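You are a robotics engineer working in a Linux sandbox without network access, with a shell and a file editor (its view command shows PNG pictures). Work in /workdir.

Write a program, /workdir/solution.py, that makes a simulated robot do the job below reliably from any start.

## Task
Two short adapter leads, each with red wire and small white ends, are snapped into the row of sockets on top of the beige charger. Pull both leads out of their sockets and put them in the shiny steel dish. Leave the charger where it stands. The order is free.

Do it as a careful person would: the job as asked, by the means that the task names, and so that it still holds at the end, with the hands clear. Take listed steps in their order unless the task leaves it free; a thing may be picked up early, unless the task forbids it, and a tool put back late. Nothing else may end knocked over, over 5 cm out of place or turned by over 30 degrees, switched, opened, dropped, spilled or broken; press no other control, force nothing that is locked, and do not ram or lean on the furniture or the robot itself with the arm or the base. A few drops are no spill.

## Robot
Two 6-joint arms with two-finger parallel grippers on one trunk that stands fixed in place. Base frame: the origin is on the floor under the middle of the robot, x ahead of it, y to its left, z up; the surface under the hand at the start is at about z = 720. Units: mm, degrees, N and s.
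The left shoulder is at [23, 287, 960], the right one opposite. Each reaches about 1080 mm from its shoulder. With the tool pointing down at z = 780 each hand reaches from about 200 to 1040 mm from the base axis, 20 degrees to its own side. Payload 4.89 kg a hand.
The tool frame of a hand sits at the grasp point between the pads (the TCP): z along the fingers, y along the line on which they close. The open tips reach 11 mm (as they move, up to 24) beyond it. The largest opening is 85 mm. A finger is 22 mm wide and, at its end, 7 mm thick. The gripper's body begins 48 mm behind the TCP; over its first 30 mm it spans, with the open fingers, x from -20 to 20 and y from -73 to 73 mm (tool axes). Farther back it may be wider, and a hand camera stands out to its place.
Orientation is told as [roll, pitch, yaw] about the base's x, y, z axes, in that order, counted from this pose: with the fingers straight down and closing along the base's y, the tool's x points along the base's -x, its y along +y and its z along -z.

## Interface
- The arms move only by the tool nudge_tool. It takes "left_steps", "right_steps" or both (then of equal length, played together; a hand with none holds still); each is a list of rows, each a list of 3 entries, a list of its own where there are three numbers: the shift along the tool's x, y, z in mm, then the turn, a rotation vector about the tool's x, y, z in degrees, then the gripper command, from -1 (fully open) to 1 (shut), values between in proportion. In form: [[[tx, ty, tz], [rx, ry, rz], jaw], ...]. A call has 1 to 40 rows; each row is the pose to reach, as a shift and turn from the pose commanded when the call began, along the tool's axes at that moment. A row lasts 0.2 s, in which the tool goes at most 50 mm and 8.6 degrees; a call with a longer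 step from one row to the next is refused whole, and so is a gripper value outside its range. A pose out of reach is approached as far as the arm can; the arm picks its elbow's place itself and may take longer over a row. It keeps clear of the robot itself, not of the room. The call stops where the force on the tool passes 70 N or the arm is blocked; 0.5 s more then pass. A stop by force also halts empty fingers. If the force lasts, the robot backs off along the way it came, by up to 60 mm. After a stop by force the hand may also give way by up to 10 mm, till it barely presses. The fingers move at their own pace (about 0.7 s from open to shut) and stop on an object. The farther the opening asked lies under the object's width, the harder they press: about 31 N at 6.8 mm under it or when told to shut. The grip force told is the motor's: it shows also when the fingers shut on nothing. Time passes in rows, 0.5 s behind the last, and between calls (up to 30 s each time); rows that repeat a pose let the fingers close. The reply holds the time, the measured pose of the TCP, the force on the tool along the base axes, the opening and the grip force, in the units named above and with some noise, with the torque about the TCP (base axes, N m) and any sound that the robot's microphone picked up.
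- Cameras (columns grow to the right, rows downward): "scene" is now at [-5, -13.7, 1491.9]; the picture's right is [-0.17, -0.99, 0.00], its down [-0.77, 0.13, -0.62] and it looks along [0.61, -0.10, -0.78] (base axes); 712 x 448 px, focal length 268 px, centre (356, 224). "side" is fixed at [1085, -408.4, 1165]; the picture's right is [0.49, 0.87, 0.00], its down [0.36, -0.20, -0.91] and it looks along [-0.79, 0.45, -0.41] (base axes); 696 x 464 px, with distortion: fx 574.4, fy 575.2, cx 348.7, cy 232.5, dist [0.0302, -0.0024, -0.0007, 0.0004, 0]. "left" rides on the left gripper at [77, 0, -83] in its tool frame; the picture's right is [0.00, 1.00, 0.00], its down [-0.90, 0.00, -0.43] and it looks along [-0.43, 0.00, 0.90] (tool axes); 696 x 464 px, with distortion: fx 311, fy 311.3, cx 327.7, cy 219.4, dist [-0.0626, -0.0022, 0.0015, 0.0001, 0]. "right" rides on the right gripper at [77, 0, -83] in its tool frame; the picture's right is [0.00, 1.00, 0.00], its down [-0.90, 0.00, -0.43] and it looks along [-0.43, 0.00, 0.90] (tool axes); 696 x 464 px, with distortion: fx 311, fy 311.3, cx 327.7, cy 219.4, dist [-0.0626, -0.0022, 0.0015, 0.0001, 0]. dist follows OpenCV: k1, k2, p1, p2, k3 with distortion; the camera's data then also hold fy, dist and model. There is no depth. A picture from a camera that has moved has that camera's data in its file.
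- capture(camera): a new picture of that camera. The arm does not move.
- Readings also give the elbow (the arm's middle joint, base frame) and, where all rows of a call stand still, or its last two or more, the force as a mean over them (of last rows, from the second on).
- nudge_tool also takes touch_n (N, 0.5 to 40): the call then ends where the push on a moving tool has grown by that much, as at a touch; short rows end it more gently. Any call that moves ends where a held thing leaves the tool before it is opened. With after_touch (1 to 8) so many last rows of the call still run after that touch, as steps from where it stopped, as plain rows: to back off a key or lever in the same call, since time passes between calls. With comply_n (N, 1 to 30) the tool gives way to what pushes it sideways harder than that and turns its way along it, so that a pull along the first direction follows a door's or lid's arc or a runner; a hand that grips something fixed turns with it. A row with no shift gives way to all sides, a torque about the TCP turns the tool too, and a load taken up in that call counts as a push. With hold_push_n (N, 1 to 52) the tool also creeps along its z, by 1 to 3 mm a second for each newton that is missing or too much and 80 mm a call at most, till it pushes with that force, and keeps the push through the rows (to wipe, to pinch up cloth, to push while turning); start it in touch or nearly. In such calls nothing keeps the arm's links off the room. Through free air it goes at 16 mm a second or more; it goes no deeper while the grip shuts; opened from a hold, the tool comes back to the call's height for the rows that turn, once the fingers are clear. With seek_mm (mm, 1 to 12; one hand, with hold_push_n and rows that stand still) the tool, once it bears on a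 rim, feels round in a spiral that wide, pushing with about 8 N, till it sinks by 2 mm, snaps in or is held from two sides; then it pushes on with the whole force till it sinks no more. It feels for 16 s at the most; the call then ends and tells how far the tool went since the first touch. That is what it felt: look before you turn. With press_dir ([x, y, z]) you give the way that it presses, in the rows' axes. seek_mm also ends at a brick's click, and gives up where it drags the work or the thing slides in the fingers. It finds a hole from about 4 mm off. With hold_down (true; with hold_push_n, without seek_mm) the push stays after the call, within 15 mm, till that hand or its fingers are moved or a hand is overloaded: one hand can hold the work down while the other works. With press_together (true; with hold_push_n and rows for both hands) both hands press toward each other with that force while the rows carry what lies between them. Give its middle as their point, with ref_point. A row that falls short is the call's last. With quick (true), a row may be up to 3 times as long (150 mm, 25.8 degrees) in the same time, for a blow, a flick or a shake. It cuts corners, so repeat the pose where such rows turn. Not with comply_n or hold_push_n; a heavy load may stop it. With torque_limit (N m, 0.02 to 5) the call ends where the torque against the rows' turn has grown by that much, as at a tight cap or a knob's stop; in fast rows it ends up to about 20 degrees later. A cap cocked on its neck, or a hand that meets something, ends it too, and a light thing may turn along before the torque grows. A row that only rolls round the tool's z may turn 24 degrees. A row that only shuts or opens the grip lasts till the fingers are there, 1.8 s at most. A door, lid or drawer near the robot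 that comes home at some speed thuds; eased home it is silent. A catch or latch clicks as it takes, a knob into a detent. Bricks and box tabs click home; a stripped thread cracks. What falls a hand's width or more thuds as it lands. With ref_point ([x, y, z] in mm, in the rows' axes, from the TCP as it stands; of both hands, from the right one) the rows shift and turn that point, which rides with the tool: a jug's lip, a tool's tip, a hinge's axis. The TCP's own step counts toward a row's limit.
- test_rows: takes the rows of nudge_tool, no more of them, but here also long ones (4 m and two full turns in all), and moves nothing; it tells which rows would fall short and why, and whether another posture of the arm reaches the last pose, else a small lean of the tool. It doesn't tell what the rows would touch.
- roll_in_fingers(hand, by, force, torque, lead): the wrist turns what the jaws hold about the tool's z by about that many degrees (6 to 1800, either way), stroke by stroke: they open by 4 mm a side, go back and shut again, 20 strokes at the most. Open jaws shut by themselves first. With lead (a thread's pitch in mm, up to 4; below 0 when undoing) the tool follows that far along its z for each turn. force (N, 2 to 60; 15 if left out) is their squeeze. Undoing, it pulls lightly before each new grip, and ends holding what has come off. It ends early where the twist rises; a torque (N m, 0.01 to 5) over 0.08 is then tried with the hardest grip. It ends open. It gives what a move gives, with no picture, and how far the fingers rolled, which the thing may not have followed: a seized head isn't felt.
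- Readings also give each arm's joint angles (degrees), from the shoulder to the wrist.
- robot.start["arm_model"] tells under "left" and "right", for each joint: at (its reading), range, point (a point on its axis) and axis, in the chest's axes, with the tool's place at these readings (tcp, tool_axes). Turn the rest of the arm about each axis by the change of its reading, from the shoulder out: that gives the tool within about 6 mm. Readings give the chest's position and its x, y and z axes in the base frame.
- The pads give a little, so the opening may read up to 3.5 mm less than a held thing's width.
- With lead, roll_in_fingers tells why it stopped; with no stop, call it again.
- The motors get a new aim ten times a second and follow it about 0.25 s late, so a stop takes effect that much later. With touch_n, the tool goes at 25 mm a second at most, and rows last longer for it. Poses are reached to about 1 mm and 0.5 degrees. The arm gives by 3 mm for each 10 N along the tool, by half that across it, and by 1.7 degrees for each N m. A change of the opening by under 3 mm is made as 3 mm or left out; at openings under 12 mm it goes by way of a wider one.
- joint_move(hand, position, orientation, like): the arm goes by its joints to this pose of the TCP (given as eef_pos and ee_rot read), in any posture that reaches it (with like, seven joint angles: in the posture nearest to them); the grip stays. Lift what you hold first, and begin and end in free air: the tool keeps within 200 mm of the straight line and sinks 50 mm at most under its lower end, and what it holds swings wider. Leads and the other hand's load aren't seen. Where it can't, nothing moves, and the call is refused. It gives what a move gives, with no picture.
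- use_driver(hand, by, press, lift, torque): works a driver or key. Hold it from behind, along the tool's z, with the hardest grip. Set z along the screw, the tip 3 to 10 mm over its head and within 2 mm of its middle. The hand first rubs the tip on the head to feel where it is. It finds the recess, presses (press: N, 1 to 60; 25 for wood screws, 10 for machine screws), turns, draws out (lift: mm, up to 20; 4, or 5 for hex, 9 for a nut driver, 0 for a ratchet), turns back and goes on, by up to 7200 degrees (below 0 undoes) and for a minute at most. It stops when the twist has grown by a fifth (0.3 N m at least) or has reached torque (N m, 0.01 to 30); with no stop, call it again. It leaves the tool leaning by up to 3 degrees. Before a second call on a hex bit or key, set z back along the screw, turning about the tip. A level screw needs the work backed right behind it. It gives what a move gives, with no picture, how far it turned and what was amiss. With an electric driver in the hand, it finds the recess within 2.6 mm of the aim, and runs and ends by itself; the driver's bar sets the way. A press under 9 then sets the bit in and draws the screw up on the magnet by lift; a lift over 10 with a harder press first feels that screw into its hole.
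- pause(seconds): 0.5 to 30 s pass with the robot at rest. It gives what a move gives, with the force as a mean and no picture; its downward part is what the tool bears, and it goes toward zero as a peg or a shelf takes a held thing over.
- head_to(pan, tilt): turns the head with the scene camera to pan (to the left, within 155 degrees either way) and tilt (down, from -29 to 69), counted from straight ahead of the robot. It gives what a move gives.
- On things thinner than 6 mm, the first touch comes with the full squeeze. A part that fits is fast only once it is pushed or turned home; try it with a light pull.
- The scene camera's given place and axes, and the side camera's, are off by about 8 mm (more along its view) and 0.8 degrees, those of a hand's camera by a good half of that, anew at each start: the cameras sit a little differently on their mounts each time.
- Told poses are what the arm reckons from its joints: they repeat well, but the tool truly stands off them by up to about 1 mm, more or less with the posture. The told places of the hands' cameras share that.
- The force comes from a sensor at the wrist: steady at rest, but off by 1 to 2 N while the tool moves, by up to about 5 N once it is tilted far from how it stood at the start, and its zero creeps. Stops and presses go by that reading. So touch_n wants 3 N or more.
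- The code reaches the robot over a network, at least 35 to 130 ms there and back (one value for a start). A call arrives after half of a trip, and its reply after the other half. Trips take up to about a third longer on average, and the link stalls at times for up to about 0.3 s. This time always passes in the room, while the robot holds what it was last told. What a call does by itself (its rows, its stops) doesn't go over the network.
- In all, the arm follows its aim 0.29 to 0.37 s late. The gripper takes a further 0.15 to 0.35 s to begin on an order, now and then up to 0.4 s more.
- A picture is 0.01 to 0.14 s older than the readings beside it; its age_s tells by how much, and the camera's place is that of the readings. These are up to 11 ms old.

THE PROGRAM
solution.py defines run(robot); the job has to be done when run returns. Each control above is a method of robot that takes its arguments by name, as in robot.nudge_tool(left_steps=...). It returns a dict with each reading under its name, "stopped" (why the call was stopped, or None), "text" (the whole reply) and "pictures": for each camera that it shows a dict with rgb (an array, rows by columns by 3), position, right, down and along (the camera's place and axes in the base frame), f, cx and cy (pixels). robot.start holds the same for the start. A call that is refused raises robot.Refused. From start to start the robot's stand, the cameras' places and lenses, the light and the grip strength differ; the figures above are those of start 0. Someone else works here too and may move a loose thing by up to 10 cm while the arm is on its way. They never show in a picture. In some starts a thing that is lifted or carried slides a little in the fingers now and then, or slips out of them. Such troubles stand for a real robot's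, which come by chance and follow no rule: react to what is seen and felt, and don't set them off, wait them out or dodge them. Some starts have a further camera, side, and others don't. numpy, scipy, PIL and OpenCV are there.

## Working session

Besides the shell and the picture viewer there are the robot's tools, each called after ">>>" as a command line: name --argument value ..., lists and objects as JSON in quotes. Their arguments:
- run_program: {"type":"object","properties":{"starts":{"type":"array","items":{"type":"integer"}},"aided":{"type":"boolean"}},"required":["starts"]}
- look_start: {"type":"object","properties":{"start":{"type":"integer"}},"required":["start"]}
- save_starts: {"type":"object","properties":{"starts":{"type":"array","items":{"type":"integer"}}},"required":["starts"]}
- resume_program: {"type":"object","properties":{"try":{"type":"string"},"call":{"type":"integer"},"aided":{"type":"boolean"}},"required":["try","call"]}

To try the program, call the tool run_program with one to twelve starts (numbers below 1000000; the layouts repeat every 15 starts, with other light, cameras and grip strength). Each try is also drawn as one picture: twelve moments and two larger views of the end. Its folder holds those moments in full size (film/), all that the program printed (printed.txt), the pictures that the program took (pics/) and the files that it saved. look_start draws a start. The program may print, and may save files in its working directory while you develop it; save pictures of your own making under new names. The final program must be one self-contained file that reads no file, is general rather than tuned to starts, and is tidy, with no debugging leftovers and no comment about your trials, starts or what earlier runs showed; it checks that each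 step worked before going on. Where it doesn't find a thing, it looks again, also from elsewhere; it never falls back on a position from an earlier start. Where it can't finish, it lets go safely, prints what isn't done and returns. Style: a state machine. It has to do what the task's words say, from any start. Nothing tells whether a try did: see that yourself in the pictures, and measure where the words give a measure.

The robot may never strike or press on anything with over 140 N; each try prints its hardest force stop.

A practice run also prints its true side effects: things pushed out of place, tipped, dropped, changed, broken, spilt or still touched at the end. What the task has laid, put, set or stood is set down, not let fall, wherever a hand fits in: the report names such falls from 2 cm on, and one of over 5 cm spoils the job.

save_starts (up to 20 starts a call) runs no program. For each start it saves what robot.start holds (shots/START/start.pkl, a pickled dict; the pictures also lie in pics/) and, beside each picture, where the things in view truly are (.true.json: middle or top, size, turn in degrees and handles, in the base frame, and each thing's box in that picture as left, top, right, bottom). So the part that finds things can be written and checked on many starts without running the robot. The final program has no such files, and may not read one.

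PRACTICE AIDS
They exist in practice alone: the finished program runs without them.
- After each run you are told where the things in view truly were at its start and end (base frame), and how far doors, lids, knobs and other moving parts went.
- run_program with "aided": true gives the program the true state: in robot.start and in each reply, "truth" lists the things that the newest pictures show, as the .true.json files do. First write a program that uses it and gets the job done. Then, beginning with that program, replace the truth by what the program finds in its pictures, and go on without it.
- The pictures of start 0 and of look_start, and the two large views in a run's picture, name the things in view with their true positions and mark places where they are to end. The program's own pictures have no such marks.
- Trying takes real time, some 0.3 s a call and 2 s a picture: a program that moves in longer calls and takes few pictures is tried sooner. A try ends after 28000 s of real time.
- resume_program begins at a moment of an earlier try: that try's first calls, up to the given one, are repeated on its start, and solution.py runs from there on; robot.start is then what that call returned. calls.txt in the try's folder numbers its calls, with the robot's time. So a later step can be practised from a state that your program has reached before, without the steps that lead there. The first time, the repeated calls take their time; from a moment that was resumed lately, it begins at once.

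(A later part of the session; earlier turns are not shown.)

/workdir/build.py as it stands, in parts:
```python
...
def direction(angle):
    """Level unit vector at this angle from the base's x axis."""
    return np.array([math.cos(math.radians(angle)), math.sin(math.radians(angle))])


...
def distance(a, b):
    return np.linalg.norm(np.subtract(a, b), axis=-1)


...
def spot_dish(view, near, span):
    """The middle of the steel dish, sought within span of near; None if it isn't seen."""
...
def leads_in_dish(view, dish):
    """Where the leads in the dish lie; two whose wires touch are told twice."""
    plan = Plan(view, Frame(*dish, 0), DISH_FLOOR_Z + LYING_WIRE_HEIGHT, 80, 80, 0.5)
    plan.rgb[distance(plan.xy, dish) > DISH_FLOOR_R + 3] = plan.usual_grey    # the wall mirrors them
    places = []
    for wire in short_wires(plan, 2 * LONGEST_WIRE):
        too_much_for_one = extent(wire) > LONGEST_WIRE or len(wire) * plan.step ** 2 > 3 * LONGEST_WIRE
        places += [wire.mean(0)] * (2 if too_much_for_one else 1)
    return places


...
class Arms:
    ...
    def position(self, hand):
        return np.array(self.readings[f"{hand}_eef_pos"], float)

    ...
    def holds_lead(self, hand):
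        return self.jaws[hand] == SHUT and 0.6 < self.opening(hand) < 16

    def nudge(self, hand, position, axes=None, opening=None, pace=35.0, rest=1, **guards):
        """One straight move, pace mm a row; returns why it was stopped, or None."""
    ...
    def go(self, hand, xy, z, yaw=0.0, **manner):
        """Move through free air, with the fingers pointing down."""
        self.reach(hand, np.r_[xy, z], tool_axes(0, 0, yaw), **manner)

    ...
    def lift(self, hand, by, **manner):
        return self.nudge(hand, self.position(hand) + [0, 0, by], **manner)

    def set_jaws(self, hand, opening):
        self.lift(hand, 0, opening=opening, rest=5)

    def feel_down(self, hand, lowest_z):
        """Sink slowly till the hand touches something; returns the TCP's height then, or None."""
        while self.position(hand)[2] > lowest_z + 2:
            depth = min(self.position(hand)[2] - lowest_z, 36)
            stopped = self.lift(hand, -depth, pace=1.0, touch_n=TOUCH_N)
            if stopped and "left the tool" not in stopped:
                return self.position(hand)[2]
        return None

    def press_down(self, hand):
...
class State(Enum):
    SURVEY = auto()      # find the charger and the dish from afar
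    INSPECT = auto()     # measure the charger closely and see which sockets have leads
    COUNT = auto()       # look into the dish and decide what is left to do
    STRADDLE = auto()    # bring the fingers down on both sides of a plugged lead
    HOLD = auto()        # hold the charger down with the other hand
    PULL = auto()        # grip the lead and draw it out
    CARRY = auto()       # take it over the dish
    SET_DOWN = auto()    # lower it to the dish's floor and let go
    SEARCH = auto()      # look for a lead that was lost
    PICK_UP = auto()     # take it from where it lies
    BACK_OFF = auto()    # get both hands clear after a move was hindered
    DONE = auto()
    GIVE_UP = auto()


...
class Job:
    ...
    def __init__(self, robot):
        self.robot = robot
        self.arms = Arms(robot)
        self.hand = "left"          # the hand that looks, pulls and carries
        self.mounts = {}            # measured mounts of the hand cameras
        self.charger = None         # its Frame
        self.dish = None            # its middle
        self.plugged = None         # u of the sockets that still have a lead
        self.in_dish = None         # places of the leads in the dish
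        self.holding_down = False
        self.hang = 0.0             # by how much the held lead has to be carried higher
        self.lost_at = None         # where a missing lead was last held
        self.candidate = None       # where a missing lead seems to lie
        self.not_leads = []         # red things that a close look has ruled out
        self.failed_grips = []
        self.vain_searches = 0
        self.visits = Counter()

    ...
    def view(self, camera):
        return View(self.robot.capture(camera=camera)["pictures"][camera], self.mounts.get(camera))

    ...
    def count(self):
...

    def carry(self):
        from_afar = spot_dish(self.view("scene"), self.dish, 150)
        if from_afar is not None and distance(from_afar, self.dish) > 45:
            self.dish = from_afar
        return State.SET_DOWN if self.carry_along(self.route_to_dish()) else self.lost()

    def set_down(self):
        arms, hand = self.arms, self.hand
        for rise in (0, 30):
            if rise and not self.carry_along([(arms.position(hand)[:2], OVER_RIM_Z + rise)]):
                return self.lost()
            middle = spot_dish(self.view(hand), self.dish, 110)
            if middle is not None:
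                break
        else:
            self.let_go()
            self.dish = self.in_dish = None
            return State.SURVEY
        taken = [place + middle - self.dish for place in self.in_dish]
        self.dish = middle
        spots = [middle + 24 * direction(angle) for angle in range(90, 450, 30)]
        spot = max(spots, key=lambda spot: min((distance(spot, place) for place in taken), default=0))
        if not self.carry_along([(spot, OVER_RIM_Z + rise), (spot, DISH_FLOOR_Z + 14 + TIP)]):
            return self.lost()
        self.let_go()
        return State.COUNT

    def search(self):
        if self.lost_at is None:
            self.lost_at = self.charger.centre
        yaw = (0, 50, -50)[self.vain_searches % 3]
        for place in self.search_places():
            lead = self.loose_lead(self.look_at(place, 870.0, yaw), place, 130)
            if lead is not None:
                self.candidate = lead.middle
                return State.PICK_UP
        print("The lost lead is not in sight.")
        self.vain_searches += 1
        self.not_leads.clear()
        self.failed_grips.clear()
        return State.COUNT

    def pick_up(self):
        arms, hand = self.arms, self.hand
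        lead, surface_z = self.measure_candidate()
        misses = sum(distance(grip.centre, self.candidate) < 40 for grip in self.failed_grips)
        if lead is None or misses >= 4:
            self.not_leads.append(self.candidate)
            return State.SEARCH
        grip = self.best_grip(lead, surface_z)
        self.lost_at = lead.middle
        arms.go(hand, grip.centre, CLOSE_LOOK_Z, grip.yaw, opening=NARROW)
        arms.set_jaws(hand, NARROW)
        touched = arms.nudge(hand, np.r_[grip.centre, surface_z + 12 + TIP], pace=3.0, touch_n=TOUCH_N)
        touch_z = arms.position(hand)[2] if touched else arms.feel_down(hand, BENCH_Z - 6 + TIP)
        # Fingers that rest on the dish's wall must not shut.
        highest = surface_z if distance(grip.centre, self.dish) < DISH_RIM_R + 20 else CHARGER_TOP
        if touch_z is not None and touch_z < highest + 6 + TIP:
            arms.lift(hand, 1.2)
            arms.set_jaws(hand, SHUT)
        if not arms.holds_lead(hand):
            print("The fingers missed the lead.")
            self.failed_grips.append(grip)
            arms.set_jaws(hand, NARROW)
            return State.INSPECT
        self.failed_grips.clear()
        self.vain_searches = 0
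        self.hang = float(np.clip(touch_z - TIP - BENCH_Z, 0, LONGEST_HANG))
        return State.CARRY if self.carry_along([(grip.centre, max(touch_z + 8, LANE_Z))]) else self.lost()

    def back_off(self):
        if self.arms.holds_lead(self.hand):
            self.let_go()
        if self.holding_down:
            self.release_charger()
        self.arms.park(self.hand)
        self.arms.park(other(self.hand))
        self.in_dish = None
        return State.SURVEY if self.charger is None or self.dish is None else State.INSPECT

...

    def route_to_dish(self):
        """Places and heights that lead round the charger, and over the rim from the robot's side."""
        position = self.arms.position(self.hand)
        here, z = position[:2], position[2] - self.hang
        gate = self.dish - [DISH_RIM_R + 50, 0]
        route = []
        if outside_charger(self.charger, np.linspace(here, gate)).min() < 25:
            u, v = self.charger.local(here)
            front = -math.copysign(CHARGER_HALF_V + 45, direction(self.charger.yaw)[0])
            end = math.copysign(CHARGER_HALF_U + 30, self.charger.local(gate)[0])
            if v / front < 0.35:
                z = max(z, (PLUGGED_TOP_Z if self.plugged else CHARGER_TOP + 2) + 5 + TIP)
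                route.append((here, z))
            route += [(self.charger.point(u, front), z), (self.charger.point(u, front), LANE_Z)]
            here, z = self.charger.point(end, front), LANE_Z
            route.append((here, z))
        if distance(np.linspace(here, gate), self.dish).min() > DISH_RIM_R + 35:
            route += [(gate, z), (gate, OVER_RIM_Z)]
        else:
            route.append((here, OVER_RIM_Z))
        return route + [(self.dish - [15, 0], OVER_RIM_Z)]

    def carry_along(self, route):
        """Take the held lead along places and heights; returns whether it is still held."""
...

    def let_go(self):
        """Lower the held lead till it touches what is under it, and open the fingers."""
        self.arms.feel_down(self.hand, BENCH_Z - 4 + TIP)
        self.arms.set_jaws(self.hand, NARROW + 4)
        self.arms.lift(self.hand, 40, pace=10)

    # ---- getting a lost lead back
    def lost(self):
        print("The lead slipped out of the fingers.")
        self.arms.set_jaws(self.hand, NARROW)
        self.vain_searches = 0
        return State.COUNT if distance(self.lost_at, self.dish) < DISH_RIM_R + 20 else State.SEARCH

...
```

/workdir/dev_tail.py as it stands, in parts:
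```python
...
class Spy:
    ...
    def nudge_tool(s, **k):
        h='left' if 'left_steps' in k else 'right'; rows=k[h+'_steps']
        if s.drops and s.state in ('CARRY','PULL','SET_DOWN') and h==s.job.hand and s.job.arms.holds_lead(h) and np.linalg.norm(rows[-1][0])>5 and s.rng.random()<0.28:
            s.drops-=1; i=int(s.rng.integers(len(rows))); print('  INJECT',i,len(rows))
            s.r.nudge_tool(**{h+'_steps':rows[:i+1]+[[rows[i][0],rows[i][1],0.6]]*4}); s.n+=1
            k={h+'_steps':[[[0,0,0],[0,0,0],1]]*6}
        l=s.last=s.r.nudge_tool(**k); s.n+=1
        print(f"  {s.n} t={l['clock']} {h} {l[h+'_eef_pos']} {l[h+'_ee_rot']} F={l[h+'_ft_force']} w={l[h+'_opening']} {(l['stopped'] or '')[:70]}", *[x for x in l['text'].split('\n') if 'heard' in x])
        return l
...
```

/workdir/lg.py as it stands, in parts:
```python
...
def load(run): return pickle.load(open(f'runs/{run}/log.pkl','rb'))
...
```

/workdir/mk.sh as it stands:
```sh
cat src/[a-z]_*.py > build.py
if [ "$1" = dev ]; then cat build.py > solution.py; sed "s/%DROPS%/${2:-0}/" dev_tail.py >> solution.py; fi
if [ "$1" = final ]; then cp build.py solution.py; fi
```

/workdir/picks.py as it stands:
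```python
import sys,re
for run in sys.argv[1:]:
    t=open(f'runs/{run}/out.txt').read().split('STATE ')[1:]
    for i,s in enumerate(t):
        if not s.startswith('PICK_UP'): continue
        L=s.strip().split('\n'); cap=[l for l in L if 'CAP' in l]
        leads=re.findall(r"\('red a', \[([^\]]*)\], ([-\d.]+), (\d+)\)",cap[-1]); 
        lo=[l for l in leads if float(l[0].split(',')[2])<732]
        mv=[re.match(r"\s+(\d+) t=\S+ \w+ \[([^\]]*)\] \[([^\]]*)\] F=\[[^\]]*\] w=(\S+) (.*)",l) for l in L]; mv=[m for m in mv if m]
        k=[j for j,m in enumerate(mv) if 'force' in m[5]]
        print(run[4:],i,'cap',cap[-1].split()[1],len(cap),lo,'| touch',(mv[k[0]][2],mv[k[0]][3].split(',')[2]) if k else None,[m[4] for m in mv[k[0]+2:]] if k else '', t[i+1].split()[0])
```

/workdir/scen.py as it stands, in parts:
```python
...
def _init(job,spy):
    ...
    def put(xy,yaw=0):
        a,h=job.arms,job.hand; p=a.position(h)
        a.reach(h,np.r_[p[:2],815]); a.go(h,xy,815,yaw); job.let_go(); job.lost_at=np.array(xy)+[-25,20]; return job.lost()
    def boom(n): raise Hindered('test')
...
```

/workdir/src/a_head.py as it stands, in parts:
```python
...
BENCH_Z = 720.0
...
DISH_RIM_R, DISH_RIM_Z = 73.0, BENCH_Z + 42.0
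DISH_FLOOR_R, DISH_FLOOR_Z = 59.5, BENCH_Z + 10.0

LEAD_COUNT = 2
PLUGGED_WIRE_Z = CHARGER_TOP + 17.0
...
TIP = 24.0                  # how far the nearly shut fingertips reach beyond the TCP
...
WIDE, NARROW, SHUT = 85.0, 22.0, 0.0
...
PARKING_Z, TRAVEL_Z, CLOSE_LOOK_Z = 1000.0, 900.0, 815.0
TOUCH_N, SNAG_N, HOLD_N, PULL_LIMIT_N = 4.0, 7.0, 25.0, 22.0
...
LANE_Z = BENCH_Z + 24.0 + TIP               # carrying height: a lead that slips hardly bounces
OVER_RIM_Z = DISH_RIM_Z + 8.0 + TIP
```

View /workdir/v/c1.png

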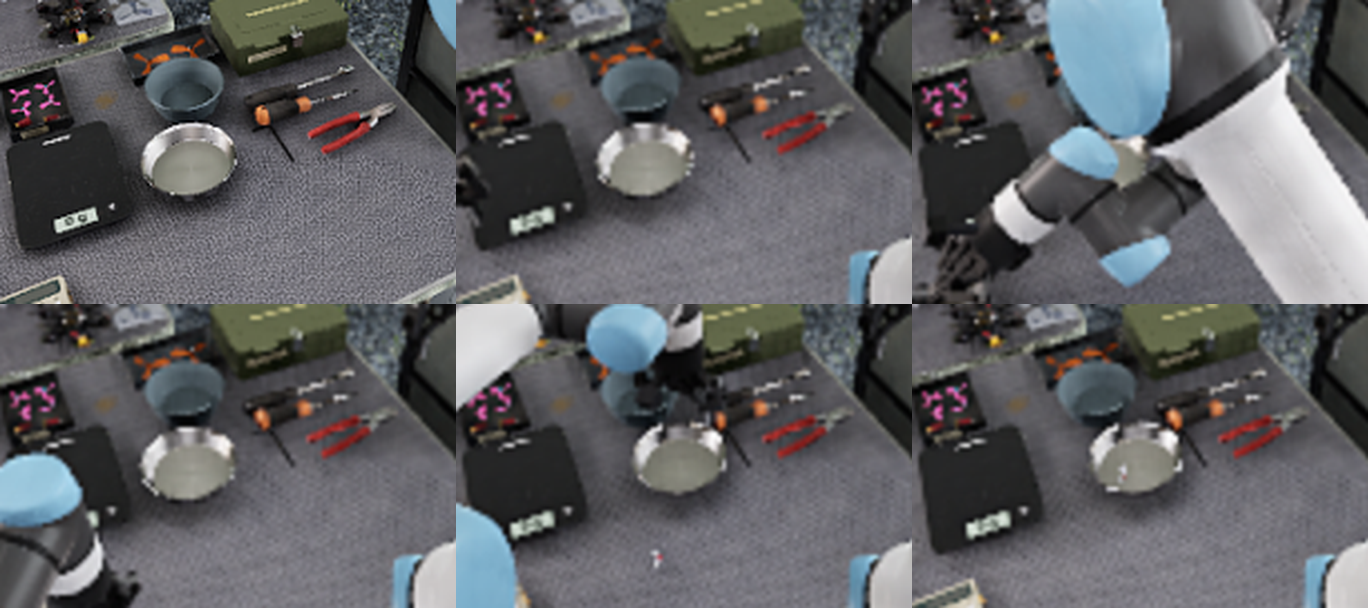

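View /workdir/v/raw.png

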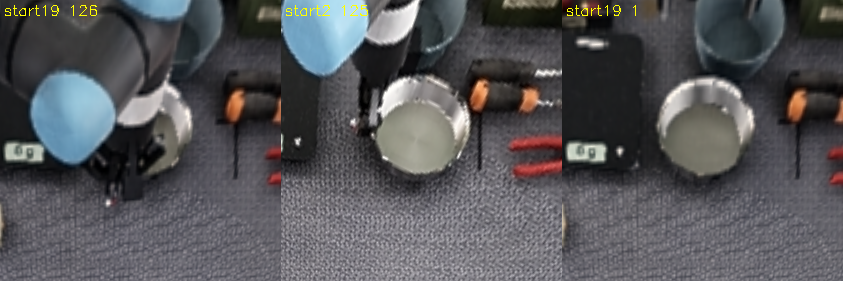

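```bash
cd /workdir && python - <<'E'
import glob,re
zs=[]
for f in sorted(glob.glob('runs/*/out.txt')):
    for s in open(f).read().split('STATE ')[1:]:
        if s.startswith('SET_DOWN'):
            m=[l for l in s.split('\n') if 'force on the tool' in l]
            if m:
                z=float(re.search(r'\[([^\]]*)\]',m[0])[1].split(',')[2]); zs.append((round(z,1),f.split('/')[1]))
print(len(zs)); print(sorted(zs)[:6]); print(sorted(zs)[-10:])
E
python picks.py 020_start1 020_start2 020_start18 020_start19 | cut -c1-220; python -c "
import json
t=json.load(open('/workdir/shots/0/pics/000_scene.true.json')) if __import__('os').path.exists('/workdir/shots/0/pics/000_scene.true.json') else None
t=t if isinstance(t,list) else t.get('things',t)
for x in t:
    if 'size' in x: print(x['name'],x.get('centre'),x['size'])
" | head -50
```

```text
30
[(758.1, '018_start15'), (758.5, '012_start3'), (758.6, '018_start16'), (758.6, '020_start18'), (758.6, '020_start2'), (758.7, '011_start1')]
[(760.0, '020_start2'), (760.1, '018_start14'), (760.1, '020_start1'), (760.1, '020_start18'), (760.4, '011_start1'), (760.4, '020_start19'), (760.5, '013_start2'), (760.7, '011_start9'), (763.0, '014_start11'), (764.8, '018_start13')]
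start1 10 cap 62 2 [('448.0, -173.0, 724.0', '14.0', '88')] | touch ('442.7, -180.3, 744.1', ' 24.9') ['0.0'] INSPECT
start1 13 cap 81 2 [('378.0, -154.0, 724.0', '-20.0', '88')] | touch ('368.6, -156.7, 744.0', ' -10.3') ['4.8'] CARRY
start1 17 cap 107 2 [('522.0, -94.0, 724.0', '-173.0', '33')] | touch ('519.8, -79.1, 744.1', ' -69.9') ['7.0'] CARRY
start1 21 cap 132 2 [('520.0, -32.0, 723.0', '8.0', '84')] | touch ('509.3, -32.4, 744.3', ' 36.5') ['4.8'] CARRY
start2 10 cap 66 2 [('454.0, -140.0, 724.0', '-55.0', '88')] | touch ('442.6, -139.3, 744.1', ' -46.5') ['4.7'] CARRY
start2 14 cap 92 2 [('505.0, -212.0, 724.0', '-37.0', '88')] | touch ('493.8, -214.2, 744.0', ' -28.7') ['4.7'] CARRY
start2 18 cap 117 2 [('601.0, -146.0, 723.0', '55.0', '84')] | touch ('594.5, -152.7, 744.2', ' -89.2') ['4.7'] CARRY
start18 10 cap 66 2 [('393.0, -203.0, 724.0', '-164.0', '88')] | touch ('399.8, -193.4, 744.1', ' 28.4') ['4.8'] CARRY
start18 14 cap 92 2 [('427.0, -229.0, 724.0', '74.0', '33')] | touch ('439.0, -232.8, 743.9', ' -23.2') ['7.1'] CARRY
start18 18 cap 118 2 [('433.0, -197.0, 723.0', '170.0', '84')] | touch ('444.0, -198.6, 744.0', ' 22.3') ['4.8'] CARRY
start19 10 cap 66 2 [('413.0, -126.0, 728.0', '154.0', '164')] | touch ('409.2, -135.1, 744.2', ' 69.2') ['7.1'] CARRY
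start19 14 cap 92 2 [('466.0, -130.0, 724.0', '95.0', '33')] | touch ('478.6, -129.2, 744.1', ' -2.7') ['7.1'] CARRY
start19 18 cap 118 2 [('506.0, -86.0, 723.0', '153.0', '84')] | touch ('514.5, -89.6, 744.0', ' 5.7') ['4.8'] CARRY
red adapter lead [396.0, 39.0, 758.0] [9.0, 24.0, 19.0]
steel parts dish [555.0, -235.0, 741.0] [150.0, 146.0, 42.0]
red adapter lead [396.0, 97.0, 756.0] [9.0, 24.0, 16.0]
grey wash bowl [713.0, -285.0, 747.0] [140.0, 136.0, 53.0]
purple flight battery [551.0, 132.0, 733.0] [96.0, 35.0, 27.0]
orange flight battery [551.0, 198.0, 733.0] [96.0, 35.0, 27.0]
green flight battery [551.0, 262.0, 733.0] [82.0, 35.0, 27.0]
beige six-port charger [420.0, 50.0, 733.0] [118.0, 58.0, 26.0]
```

```bash
cd /workdir && cp -r src v/src_before_aim && python - <<'E'
import re
def sub(f,a,b):
    s=open(f).read(); assert s.count(a)==1,(f,a,s.count(a)); open(f,'w').write(s.replace(a,b))
g='src/g_job.py'
sub('src/a_head.py','''DISH_FLOOR_R, DISH_FLOOR_Z = 59.5, BENCH_Z + 10.0
''','''DISH_FLOOR_R, DISH_FLOOR_Z = 59.5, BENCH_Z + 10.0
DISH_BERTH = DISH_RIM_R + 120.0     # a low hand stays this far off: the dish may have been moved
''')
sub('src/e_leads.py','"""Where the leads in the dish lie; two whose wires touch are told twice."""','"""Where leads lie, counted from the dish\'s middle; two whose wires touch are told twice."""')
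sub('src/e_leads.py','places += [wire.mean(0)] * (2','places += [wire.mean(0) - dish] * (2')
sub(g,'''    SET_DOWN = auto()''','''    AIM = auto()         # see where the dish is now and get over a free spot in it
    SET_DOWN = auto()''')
sub(g,'''self.in_dish = None         # places of the leads in the dish''','''self.in_dish = None         # places of the leads in the dish, from its middle''')
s=open(g).read()
a=s.index('    def carry(self):'); b=s.index('    def search(self):')
s=s[:a]+'''    def carry(self):
        return self.carry_then(self.route_to_dish(), State.AIM)

    def aim(self):
        *here, z = self.arms.position(self.hand)
        middle = spot_dish(self.view(self.hand), self.dish, 110)
        if middle is not None:
            self.dish = middle
            if distance(here, self.free_spot()) < 8:
                return State.SET_DOWN
            return self.carry_then([(self.free_spot(), OVER_RIM_Z)], State.AIM)
        if z - self.hang < OVER_RIM_Z + 15:
            return self.carry_then([(here, OVER_RIM_Z + 30)], State.AIM)
        self.put_down_here()
        self.lost_at = np.array(here)
        self.dish = self.in_dish = None
        return State.SURVEY

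    def set_down(self):
        arms, hand = self.arms, self.hand
        floor_z = DISH_FLOOR_Z + TIP
        if arms.feel_down(hand, floor_z - 4, slow_from=floor_z + 14 + self.hang) is None:
            return self.carry_then([(arms.position(hand)[:2], OVER_RIM_Z)], State.AIM)
        self.let_go()
        return State.COUNT

'''+s[b:]
open(g,'w').write(s)
sub(g,'''        touched = arms.nudge(hand, np.r_[grip.centre, surface_z + 12 + TIP], pace=3.0, touch_n=TOUCH_N)
        touch_z = arms.position(hand)[2] if touched else arms.feel_down(hand, BENCH_Z - 6 + TIP)
''','''        touch_z = arms.feel_down(hand, BENCH_Z - 6 + TIP, slow_from=surface_z + 12 + TIP)
''')
sub(g,'''arms.go(hand, grip.centre, CLOSE_LOOK_Z, grip.yaw, opening=NARROW)''','''arms.go(hand, grip.centre, CLOSE_LOOK_Z, grip.yaw, opening=NARROW, within=1.0)''')
sub(g,'''        return State.CARRY if self.carry_along([(grip.centre, max(touch_z + 8, LANE_Z))]) else self.lost()
''','''        return self.carry_then([(grip.centre, max(touch_z + 8, LANE_Z))], State.CARRY)
''')
sub(g,'''        if self.arms.holds_lead(self.hand):
            self.let_go()
''','''        if self.arms.holds_lead(self.hand):
            self.put_down_here()
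''')
sub(g,'''    def route_to_dish(self):
        """Places and heights that lead round the charger, and over the rim from the robot's side."""''','''    def free_spot(self):
        """A place on the dish's floor, as far from the lead already there as may be."""
        def room(offset):
            return min((distance(offset, taken) for taken in self.in_dish), default=0)

        return self.dish + max((24 * direction(angle) for angle in range(90, 450, 30)), key=room)

    def route_to_dish(self):
        """Places and heights that lead round the charger, and over the rim from the robot's side."""''')
sub(g,'gate = self.dish - [DISH_RIM_R + 50, 0]','gate = self.dish - [DISH_BERTH, 0]')
sub(g,'.min() > DISH_RIM_R + 35:','.min() > DISH_BERTH - 10:')
sub(g,'return route + [(self.dish - [15, 0], OVER_RIM_Z)]','return route + [(self.free_spot(), OVER_RIM_Z)]')
sub(g,'''    def let_go(self):
        """Lower the held lead till it touches what is under it, and open the fingers."""
        self.arms.feel_down(self.hand, BENCH_Z - 4 + TIP)
        self.arms.set_jaws(self.hand, NARROW + 4)
        self.arms.lift(self.hand, 40, pace=10)
''','''    def carry_then(self, route, state):
        return state if self.carry_along(route) else self.lost()

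    def let_go(self):
        self.arms.set_jaws(self.hand, NARROW + 4)
        self.arms.lift(self.hand, 40, pace=10)

    def put_down_here(self):
        """Lower the held lead till it touches what is under it, and let go."""
        self.arms.feel_down(self.hand, BENCH_Z - 4 + TIP)
        self.lost_at = self.arms.position(self.hand)[:2]
        self.let_go()
''')
sub(g,'''        self.lost_at = np.array(here)
''','')
sub('src/f_arms.py','''    def feel_down(self, hand, lowest_z):
        """Sink slowly till the hand touches something; returns the TCP's height then, or None."""
        while self.position(hand)[2] > lowest_z + 2:
            depth = min(self.position(hand)[2] - lowest_z, 36)
            stopped = self.lift(hand, -depth, pace=1.0, touch_n=TOUCH_N)
            if stopped and "left the tool" not in stopped:
                return self.position(hand)[2]
        return None
''','''    def feel_down(self, hand, lowest_z, slow_from=math.inf):
        """Sink till the hand touches something; returns the TCP's height then, or None."""
        for _ in range(12):
            z = self.position(hand)[2]
            if z < lowest_z + 2:
                break
            depth, pace = (z - slow_from, 3.0) if z > slow_from + 4 else (min(z - lowest_z, 36), 1.0)
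            stopped = self.lift(hand, -depth, pace=pace, touch_n=TOUCH_N)
            if stopped and "left the tool" not in stopped:
                return self.position(hand)[2]
        return None
''')
E
sed -i 's/job.let_go()/job.put_down_here()/; s/hook(.set_down.,\[1\],offd)/hook("aim",[1],offd)/' scen.py; sed -i "s/('CARRY','PULL','SET_DOWN')/('CARRY','PULL','AIM','SET_DOWN')/" dev_tail.py; sh mk.sh; python -c "import build"; python -m pyflakes build.py 2>&1 | head; awk 'length>112' build.py; grep -n "put_down_here\|aim" scen.py
```

```text
python3.13: No module named pyflakes
17:        a.reach(h,np.r_[p[:2],815]); a.go(h,xy,815,yaw); job.put_down_here(); job.lost_at=np.array(xy)+[-25,20]; return job.lost()
29:        hook('straddle',[1,3],offc); hook("aim",[1],offd); hook('carry',[2],lambda n:offd(2)); hook('count',[3],offd)
```

```bash
cd /workdir && python - <<'E'
s=open('mks.sh').read(); print(s)
import ast
print(open('v/keys.txt').read()[:200])
E
sh mks.sh "{2:'none',4:'belief',19:'rim',5:'hinder'}"; python -c "import ast;ast.parse(open('/workdir/solution.py').read())"
```

```text
sh mk.sh dev 0; echo "KEYS=$(cat v/keys.txt)" >> solution.py; echo "SCEN=$1" >> solution.py; cat scen.py >> solution.py

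{'[540.7, 146.3, 993.8]': 0, '[666.7, 412.3, 1074.1]': 1, '[574.1, 289.8, 1067.5]': 2, '[531.6, 177.9, 1046.5]': 3, '[566.5, 381.6, 1009.1]': 4, '[535.6, 260.9, 1026.4]': 5, '[537.9, 158.3, 1007.5]': 
```

>>> run_program --starts '[2,4,19,5]' --aided true

```text
start 2: the program ran to its end; ended at 208 s after 102 calls; force stops 0; side effects: none; picture: runs/021_start2/film.png
truly, at the start (base frame, mm): red adapter lead middle [446.0, 89.0, 758.0], turned -90.0 degrees; steel parts dish middle [605.0, -185.0, 741.0], turned -90.0 degrees; red adapter lead middle [446.0, 147.0, 756.0], turned -90.0 degrees; green flight battery middle [601.0, 312.0, 733.0], turned -2.0 degrees; orange flight battery middle [601.0, 248.0, 733.0], turned 1.0 degrees; blue flight battery middle [601.0, 378.0, 733.0], turned 3.0 degrees; purple flight battery middle [601.0, 182.0, 733.0], turned -4.0 degrees; green battery lead middle [674.0, 316.0, 728.0]; orange battery lead middle [681.0, 256.0, 728.0]; hex key middle [600.0, -330.0, 722.0], turned 0.0 degrees; grey wash bowl middle [763.0, -235.0, 747.0], turned -90.0 degrees; blue battery lead middle [673.0, 388.0, 728.0]; purple battery lead middle [681.0, 183.0, 728.0]; green battery plug middle [737.0, 308.0, 724.0], turned -105.0 degrees; battery box catch middle [777.0, -465.0, 799.0], turned to 0.0 degrees (shut 0.0, open 90.0); cross screwdriver middle [655.0, -430.0, 735.0], turned -92.0 degrees
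truly, at the end (base frame, mm): red adapter lead middle [605.0, -212.0, 737.0], turned -179.0 degrees; steel parts dish middle [605.0, -185.0, 741.0], turned -90.0 degrees; red adapter lead middle [607.0, -156.0, 737.0], turned -5.0 degrees; pliers middle [567.0, -482.0, 728.0], turned -85.0 degrees; sponge middle [585.0, 500.0, 736.0]; blue flight battery middle [601.0, 378.0, 733.0], turned 3.0 degrees; mug middle [585.0, 610.0, 767.0], turned 30.0 degrees; green flight battery middle [601.0, 312.0, 733.0], turned -2.0 degrees; cross screwdriver middle [655.0, -430.0, 735.0], turned -92.0 degrees; orange flight battery middle [601.0, 248.0, 733.0], turned 1.0 degrees; hex key middle [600.0, -330.0, 722.0], turned 0.0 degrees; blue battery lead middle [673.0, 388.0, 728.0]; nut driver middle [700.0, -435.0, 735.0], turned -87.0 degrees; green battery lead middle [674.0, 316.0, 728.0]; battery box catch middle [777.0, -465.0, 799.0], turned to 0.0 degrees (shut 0.0, open 90.0); power supply plug middle [712.0, 441.0, 724.0], turned -164.0 degrees
truly, parts that move: battery box catch turns from 0 (shut) to 90 (open) degrees: 0 at the start, 0 to 0 on the way, 0 at the end; six-port charger power inlet slides from 0 (shut) to 0 (open) mm: -0 at the start, -0 to -0 on the way, -0 at the end; kitchen scale tare button slides from 0 (shut) to 2 (open) mm: -0 at the start, -0 to -0 on the way, -0 at the end; six-port charger store key slides from 0 (shut) to 2 (open) mm: -0 at the start, -0 to -0 on the way, -0 at the end; six-port charger charge key slides from 0 (shut) to 2 (open) mm: -0 at the start, -0 to -0 on the way, -0 at the end; six-port charger port three slides from 0 (shut) to 0 (open) mm: -0 at the start, -0 to -0 on the way, -0 at the end; six-port charger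 port two slides from 0 (shut) to 0 (open) mm: -0 at the start, -0 to -0 on the way, -0 at the end; six-port charger port five slides from 0 (shut) to 0 (open) mm: -0 at the start, -0 to -0 on the way, -0 at the end
SURV INSP COUN INSP STRA HOLD PULL CARR AIM SET_ COUN INSP STRA HOLD PULL CARR AIM SET_ COUN BACK 208.3
Both leads lie in the steel dish.

start 4: the program ran to its end; ended at 388 s after 208 calls; force stops 0; side effects: none; picture: runs/021_start4/film.png
truly, at the start (base frame, mm): red adapter lead middle [446.0, 139.0, 758.0], turned -90.0 degrees; steel parts dish middle [605.0, -135.0, 741.0], turned -90.0 degrees; red adapter lead middle [446.0, 197.0, 756.0], turned -90.0 degrees; green flight battery middle [601.0, 362.0, 733.0], turned -2.0 degrees; blue flight battery middle [601.0, 428.0, 733.0], turned 3.0 degrees; orange flight battery middle [601.0, 298.0, 733.0], turned 1.0 degrees; green battery lead middle [674.0, 366.0, 728.0]; blue battery lead middle [673.0, 438.0, 728.0]; orange battery lead middle [681.0, 306.0, 728.0]; purple flight battery middle [601.0, 232.0, 733.0], turned -4.0 degrees; sponge middle [585.0, 550.0, 736.0]; grey wash bowl middle [763.0, -185.0, 747.0], turned -90.0 degrees; green battery plug middle [737.0, 358.0, 724.0], turned -105.0 degrees; blue battery plug middle [737.0, 436.0, 724.0], turned -100.0 degrees; purple battery lead middle [681.0, 233.0, 728.0]; power supply plug middle [713.0, 491.0, 724.0], turned -164.0 degrees
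truly, at the end (base frame, mm): red adapter lead middle [593.0, -158.0, 737.0], turned 179.0 degrees; steel parts dish middle [605.0, -135.0, 741.0], turned -91.0 degrees; red adapter lead middle [621.0, -104.0, 738.0], turned -10.0 degrees; pliers middle [567.0, -432.0, 728.0], turned -85.0 degrees; blue flight battery middle [601.0, 428.0, 733.0], turned 3.0 degrees; green flight battery middle [601.0, 362.0, 733.0], turned -2.0 degrees; sponge middle [585.0, 550.0, 736.0]; orange flight battery middle [601.0, 298.0, 733.0], turned 1.0 degrees; mug middle [585.0, 660.0, 767.0], turned 30.0 degrees; blue battery lead middle [673.0, 438.0, 728.0]; purple flight battery middle [601.0, 232.0, 733.0], turned -4.0 degrees; blue lens cloth middle [558.0, -852.0, 881.0], its own corners [[457.0, -772.0, 882.0], [476.0, -948.0, 881.0], [653.0, -930.0, 882.0], [634.0, -754.0, 881.0]], 100% lying open; cross screwdriver middle [655.0, -380.0, 735.0], turned -92.0 degrees; green battery lead middle [674.0, 366.0, 728.0]; nut driver middle [700.0, -385.0, 735.0], turned -87.0 degrees; lid middle [585.0, 780.0, 930.0], turned -90.0 degrees
truly, parts that move: six-port charger store key slides from 0 (shut) to 2 (open) mm: -0 at the start, -0 to -0 on the way, -0 at the end; six-port charger port three slides from 0 (shut) to 0 (open) mm: -0 at the start, -0 to -0 on the way, -0 at the end; six-port charger port two slides from 0 (shut) to 0 (open) mm: -0 at the start, -0 to -0 on the way, -0 at the end; six-port charger port five slides from 0 (shut) to 0 (open) mm: -0 at the start, -0 to -0 on the way, -0 at the end; six-port charger port six slides from 0 (shut) to 0 (open) mm: -0 at the start, -0 to -0 on the way, -0 at the end; six-port charger power inlet slides from 0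 (shut) to 0 (open) mm: -0 at the start, -0 to -0 on the way, -0 at the end; kitchen scale tare button slides from 0 (shut) to 2 (open) mm: -0 at the start, -0 to -0 on the way, -0 at the end; six-port charger charge key slides from 0 (shut) to 2 (open) mm: -0 at the start, -0 to -0 on the way, -0 at the end
SURV INSP COUN INSP STRA INSP STRA HOLD PULL CARR COUN SEAR PICK INSP SEAR PICK SEAR PICK CARR AIM AIM SURV INSP COUN SEAR PICK CARR AIM SET_ COUN INSP STRA INSP STRA HOLD PULL CARR AIM SET_ COUN BACK 388.4
Both leads lie in the steel dish.

start 19: the program ran to its end; ended at 347 s after 185 calls; force stops 0; side effects: empty dish was pushed out of place; picture: runs/021_start19/film.png
truly, at the start (base frame, mm): red adapter lead middle [446.0, 139.0, 758.0], turned -90.0 degrees; steel parts dish middle [605.0, -135.0, 741.0], turned -90.0 degrees; red adapter lead middle [446.0, 197.0, 756.0], turned -90.0 degrees; kitchen scale tare button middle [581.0, -1.0, 739.0], slid to -0.0 (shut 0.0, open 2.0); kitchen scale middle [670.0, 50.0, 729.0], turned -93.0 degrees; green flight battery middle [601.0, 362.0, 733.0], turned -2.0 degrees; orange flight battery middle [601.0, 298.0, 733.0], turned 1.0 degrees; blue flight battery middle [601.0, 428.0, 733.0], turned 3.0 degrees; six-port charger power inlet middle [470.0, 92.0, 732.0], slid to -0.0 (shut 0.0, open 0.0); six-port charger port six middle [455.0, 105.0, 746.0], slid to -0.0 (shut 0.0, open 0.0); green battery lead middle [674.0, 366.0, 728.0]; orange battery lead middle [681.0, 306.0, 728.0]; hex key middle [600.0, -280.0, 722.0], turned 0.0 degrees; blue battery lead middle [673.0, 438.0, 728.0]; grey wash bowl middle [763.0, -185.0, 747.0], turned -90.0 degrees; six-port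 charger port five middle [455.0, 123.0, 746.0], slid to -0.0 (shut 0.0, open 0.0)
truly, at the end (base frame, mm): red adapter lead middle [681.0, -126.0, 737.0], turned -180.0 degrees; steel parts dish middle [694.0, -103.0, 741.0], turned -117.0 degrees; red adapter lead middle [703.0, -76.0, 738.0], turned -11.0 degrees; pliers middle [567.0, -432.0, 728.0], turned -85.0 degrees; blue flight battery middle [601.0, 428.0, 733.0], turned 3.0 degrees; green flight battery middle [601.0, 362.0, 733.0], turned -2.0 degrees; sponge middle [585.0, 550.0, 736.0]; orange flight battery middle [601.0, 298.0, 733.0], turned 1.0 degrees; mug middle [585.0, 660.0, 767.0], turned 30.0 degrees; blue battery lead middle [673.0, 438.0, 728.0]; purple flight battery middle [601.0, 232.0, 733.0], turned -4.0 degrees; blue lens cloth middle [558.0, -852.0, 881.0], its own corners [[457.0, -772.0, 882.0], [476.0, -948.0, 881.0], [653.0, -930.0, 882.0], [634.0, -754.0, 881.0]], 100% lying open; cross screwdriver middle [655.0, -380.0, 735.0], turned -92.0 degrees; green battery lead middle [674.0, 366.0, 728.0]; beige six-port charger middle [470.0, 150.0, 733.0], turned -90.0 degrees; lid middle [585.0, 780.0, 930.0], turned -90.0 degrees
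truly, parts that move: kitchen scale tare button slides from 0 (shut) to 2 (open) mm: -0 at the start, -0 to -0 on the way, -0 at the end; six-port charger power inlet slides from 0 (shut) to 0 (open) mm: -0 at the start, -0 to -0 on the way, -0 at the end; six-port charger port six slides from 0 (shut) to 0 (open) mm: -0 at the start, -0 to -0 on the way, -0 at the end; six-port charger port five slides from 0 (shut) to 0 (open) mm: -0 at the start, -0 to -0 on the way, -0 at the end; six-port charger port three slides from 0 (shut) to 0 (open) mm: -0 at the start, -0 to -0 on the way, -0 at the end; six-port charger port two slides from 0 (shut) to 0 (open) mm: -0 at the start, -0 to -0 on the way, -0 at the end; six-port charger store key slides from 0 (shut) to 2 (open) mm: -0 at the start, -0 to -0 on the way, -0 at the end; six-port charger charge key slides from 0 (shut) to 2 (open) mm: -0 at the start, -0 to -0 on the way, -0 at the end
SURV INSP COUN INSP STRA HOLD PULL CARR COUN SEAR PICK CARR COUN SEAR PICK CARR COUN SEAR PICK CARR AIM AIM AIM SET_ COUN INSP STRA HOLD PULL CARR AIM SET_ COUN BACK 346.8
Both leads lie in the steel dish.

start 5: the program ran to its end; ended at 367 s after 186 calls; force stops 0; side effects: none; picture: runs/021_start5/film.png
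truly, at the start (base frame, mm): red adapter lead middle [446.0, 89.0, 758.0], turned -90.0 degrees; steel parts dish middle [605.0, -185.0, 741.0], turned -90.0 degrees; red adapter lead middle [446.0, 147.0, 756.0], turned -90.0 degrees; orange flight battery middle [601.0, 248.0, 733.0], turned 1.0 degrees; grey wash bowl middle [763.0, -235.0, 747.0], turned -90.0 degrees; green flight battery middle [601.0, 312.0, 733.0], turned -2.0 degrees; purple flight battery middle [601.0, 182.0, 733.0], turned -4.0 degrees; kitchen scale tare button middle [581.0, -51.0, 739.0], slid to -0.0 (shut 0.0, open 2.0); six-port charger charge key middle [485.0, 142.0, 746.0], slid to -0.0 (shut 0.0, open 2.0); six-port charger store key middle [485.0, 122.0, 746.0], slid to -0.0 (shut 0.0, open 2.0); blue flight battery middle [601.0, 378.0, 733.0], turned 3.0 degrees; six-port charger port two middle [455.0, 127.0, 746.0], slid to -0.0 (shut 0.0, open 0.0); six-port charger port three middle [455.0, 109.0, 746.0], slid to -0.0 (shut 0.0, open 0.0); orange battery lead middle [681.0, 256.0, 728.0]; kitchen scale middle [670.0, 0.0, 729.0], turned -93.0 degrees; hex key middle [600.0, -330.0, 722.0], turned 0.0 degrees
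truly, at the end (base frame, mm): red adapter lead middle [594.0, -210.0, 737.0], turned 179.0 degrees; steel parts dish middle [605.0, -185.0, 741.0], turned -90.0 degrees; red adapter lead middle [613.0, -155.0, 738.0], turned -11.0 degrees; pliers middle [567.0, -482.0, 728.0], turned -85.0 degrees; sponge middle [585.0, 500.0, 736.0]; blue flight battery middle [601.0, 378.0, 733.0], turned 3.0 degrees; mug middle [585.0, 610.0, 767.0], turned 30.0 degrees; green flight battery middle [601.0, 312.0, 733.0], turned -2.0 degrees; lid middle [585.0, 730.0, 930.0], turned -90.0 degrees; cross screwdriver middle [655.0, -430.0, 735.0], turned -92.0 degrees; orange flight battery middle [601.0, 248.0, 733.0], turned 1.0 degrees; hex key middle [600.0, -330.0, 722.0], turned 0.0 degrees; blue battery lead middle [673.0, 388.0, 728.0]; nut driver middle [700.0, -435.0, 735.0], turned -87.0 degrees; green battery lead middle [674.0, 316.0, 728.0]; battery box catch middle [777.0, -465.0, 799.0], turned to 0.0 degrees (shut 0.0, open 90.0)
truly, parts that move: kitchen scale tare button slides from 0 (shut) to 2 (open) mm: -0 at the start, -0 to -0 on the way, -0 at the end; six-port charger charge key slides from 0 (shut) to 2 (open) mm: -0 at the start, -0 to -0 on the way, -0 at the end; six-port charger store key slides from 0 (shut) to 2 (open) mm: -0 at the start, -0 to -0 on the way, -0 at the end; six-port charger port two slides from 0 (shut) to 0 (open) mm: -0 at the start, -0 to -0 on the way, -0 at the end; six-port charger port three slides from 0 (shut) to 0 (open) mm: -0 at the start, -0 to -0 on the way, -0 at the end; six-port charger port five slides from 0 (shut) to 0 (open) mm: -0 at the start, -0 to -0 on the way, -0 at the end; six-port charger port six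 slides from 0 (shut) to 0 (open) mm: -0 at the start, -0 to -0 on the way, -0 at the end; six-port charger power inlet slides from 0 (shut) to 0 (open) mm: -0 at the start, -0 to -0 on the way, -0 at the end
SURV INSP COUN INSP STRA HOLD PULL BACK INSP COUN INSP STRA HOLD PULL CARR BACK INSP COUN SEAR PICK CARR SEAR PICK CARR AIM SET_ COUN INSP STRA HOLD PULL CARR AIM SET_ BACK INSP COUN BACK 366.7
Both leads lie in the steel dish.
```

```bash
cd /workdir && grep -o "'steel', [^)]*" runs/021_start19/out.txt | uniq -c; grep -n "STATE\|steel" runs/021_start19/out.txt | sed -E "s/\('(beige)'[^)]*\),? ?//; s/\('red a', \[446[^)]*\),? ?//" | cut -c1-170 | sed -n 20,62p
```

```text
     30 'steel', [605.0, -135.0, 741.0], -90.0, 0
      1 'steel', [697.0, -102.0, 745.0], -116.0, 6
     12 'steel', [694.0, -103.0, 741.0], -117.0, 0
61:STATE COUNT left charger [469.4, 151.4, -0.0] dish [ 605.5 -133.5] plugged [-9.0] cand None
64:  CAP 52 left [('steel', [605.0, -135.0, 741.0], -90.0, 0), ('red a', [430.0, -106.0, 723.0], -66.0, 84)]
66:  CAP 54 left [('steel', [605.0, -135.0, 741.0], -90.0, 0), ('red a', [430.0, -106.0, 723.0], -66.0, 84)]
68:  CAP 56 left [('steel', [605.0, -135.0, 741.0], -90.0, 0), ('red a', [430.0, -106.0, 723.0], -66.0, 84)]
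70:STATE SEARCH left charger [469.4, 151.4, -0.0] dish [ 605.5 -133.5] plugged [-9.0] cand None
73:  CAP 59 left [('steel', [605.0, -135.0, 741.0], -90.0, 0), ('red a', [430.0, -106.0, 723.0], -66.0, 84), ]
75:  CAP 61 left [('steel', [605.0, -135.0, 741.0], -90.0, 0), ('red a', [430.0, -106.0, 723.0], -66.0, 84), ]
76:STATE PICK_UP left charger [469.4, 151.4, -0.0] dish [ 605.5 -133.5] plugged [-9.0] cand [ 436.70342466 -106.47465753]
78:  CAP 63 left [('steel', [605.0, -135.0, 741.0], -90.0, 0), ('red a', [430.0, -106.0, 723.0], -66.0, 84), ]
80:  CAP 65 left [('steel', [605.0, -135.0, 741.0], -90.0, 0), ('red a', [430.0, -106.0, 723.0], -66.0, 84), ]
88:STATE CARRY left charger [469.4, 151.4, -0.0] dish [ 605.5 -133.5] plugged [-9.0] cand [ 436.70342466 -106.47465753]
94:STATE COUNT left charger [469.4, 151.4, -0.0] dish [ 605.5 -133.5] plugged [-9.0] cand [ 436.70342466 -106.47465753]
97:  CAP 79 left [('steel', [605.0, -135.0, 741.0], -90.0, 0), ('red a', [484.0, -158.0, 723.0], -29.0, 84)]
99:  CAP 81 left [('steel', [605.0, -135.0, 741.0], -90.0, 0), ('red a', [484.0, -158.0, 723.0], -29.0, 84)]
101:  CAP 83 left [('steel', [605.0, -135.0, 741.0], -90.0, 0), ('red a', [484.0, -158.0, 723.0], -29.0, 84)]
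103:STATE SEARCH left charger [469.4, 151.4, -0.0] dish [ 605.5 -132. ] plugged [-9.0] cand [ 436.70342466 -106.47465753]
106:  CAP 86 left [('steel', [605.0, -135.0, 741.0], -90.0, 0), ('red a', [484.0, -158.0, 723.0], -29.0, 84), ]
107:STATE PICK_UP left charger [469.4, 151.4, -0.0] dish [ 605.5 -132. ] plugged [-9.0] cand [ 489.55416667 -153.35833333]
109:  CAP 88 left [('steel', [605.0, -135.0, 741.0], -90.0, 0), ('red a', [484.0, -158.0, 723.0], -29.0, 84), ]
111:  CAP 90 left [('steel', [605.0, -135.0, 741.0], -90.0, 0), ('red a', [484.0, -158.0, 723.0], -29.0, 84), ]
120:STATE CARRY left charger [469.4, 151.4, -0.0] dish [ 605.5 -132. ] plugged [-9.0] cand [ 489.55416667 -153.35833333]
126:STATE COUNT left charger [469.4, 151.4, -0.0] dish [ 605.5 -132. ] plugged [-9.0] cand [ 489.55416667 -153.35833333]
129:  CAP 105 left [('steel', [605.0, -135.0, 741.0], -90.0, 0), ('red a', [534.0, -174.0, 724.0], -32.0, 88)]
131:  CAP 107 left [('steel', [605.0, -135.0, 741.0], -90.0, 0), ('red a', [534.0, -174.0, 724.0], -32.0, 88)]
133:  CAP 109 left [('steel', [605.0, -135.0, 741.0], -90.0, 0), ('red a', [534.0, -174.0, 724.0], -32.0, 88)]
135:STATE SEARCH left charger [469.4, 151.4, -0.0] dish [ 605.5 -132. ] plugged [-9.0] cand [ 489.55416667 -153.35833333]
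138:  CAP 112 left [('steel', [605.0, -135.0, 741.0], -90.0, 0), ('red a', [534.0, -174.0, 724.0], -32.0, 88), ]
139:STATE PICK_UP left charger [469.4, 151.4, -0.0] dish [ 605.5 -132. ] plugged [-9.0] cand [ 538.01052632 -178.23157895]
141:  CAP 114 left [('steel', [605.0, -135.0, 741.0], -90.0, 0), ('red a', [534.0, -174.0, 724.0], -32.0, 88), ]
143:  CAP 116 left [('steel', [605.0, -135.0, 741.0], -90.0, 0), ('red a', [534.0, -174.0, 724.0], -32.0, 88)]
151:STATE CARRY left charger [469.4, 151.4, -0.0] dish [ 605.5 -132. ] plugged [-9.0] cand [ 538.01052632 -178.23157895]
154:STATE AIM left charger [469.4, 151.4, -0.0] dish [ 605.5 -132. ] plugged [-9.0] cand [ 538.01052632 -178.23157895]
155:  CAP 126 left [('steel', [697.0, -102.0, 745.0], -116.0, 6), ('red a', [614.0, -102.0, 773.0], 8.0, 91), ]
157:STATE AIM left charger [469.4, 151.4, -0.0] dish [ 605.5 -132. ] plugged [-9.0] cand [ 538.01052632 -178.23157895]
158:  CAP 128 left [('steel', [694.0, -103.0, 741.0], -117.0, 0), ('red a', [614.0, -101.0, 803.0], 8.0, 91), ]
160:STATE AIM left charger [469.4, 151.4, -0.0] dish [ 694. -105.] plugged [-9.0] cand [ 538.01052632 -178.23157895]
161:  CAP 130 left [('steel', [694.0, -103.0, 741.0], -117.0, 0), ('red a', [703.0, -76.0, 773.0], 4.0, 91)]
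162:STATE SET_DOWN left charger [469.4, 151.4, -0.0] dish [ 692.5 -102. ] plugged [-9.0] cand [ 538.01052632 -178.23157895]
167:STATE COUNT left charger [469.4, 151.4, -0.0] dish [ 692.5 -102. ] plugged [-9.0] cand [ 538.01052632 -178.23157895]
170:  CAP 137 left [('steel', [694.0, -103.0, 741.0], -117.0, 0), ('red a', [703.0, -76.0, 738.0], -11.0, 88)]
172:STATE INSPECT right charger [469.4, 151.4, -0.0] dish [ 692.5 -102. ] plugged [-9.0] cand [ 538.01052632 -178.23157895]
176:  CAP 141 right [('steel', [694.0, -103.0, 741.0], -117.0, 0), ('red a', [703.0, -76.0, 738.0], -11.0, 88), ]
178:  CAP 143 right [('steel', [694.0, -103.0, 741.0], -117.0, 0), ('red a', [703.0, -76.0, 738.0], -11.0, 88), ]
```

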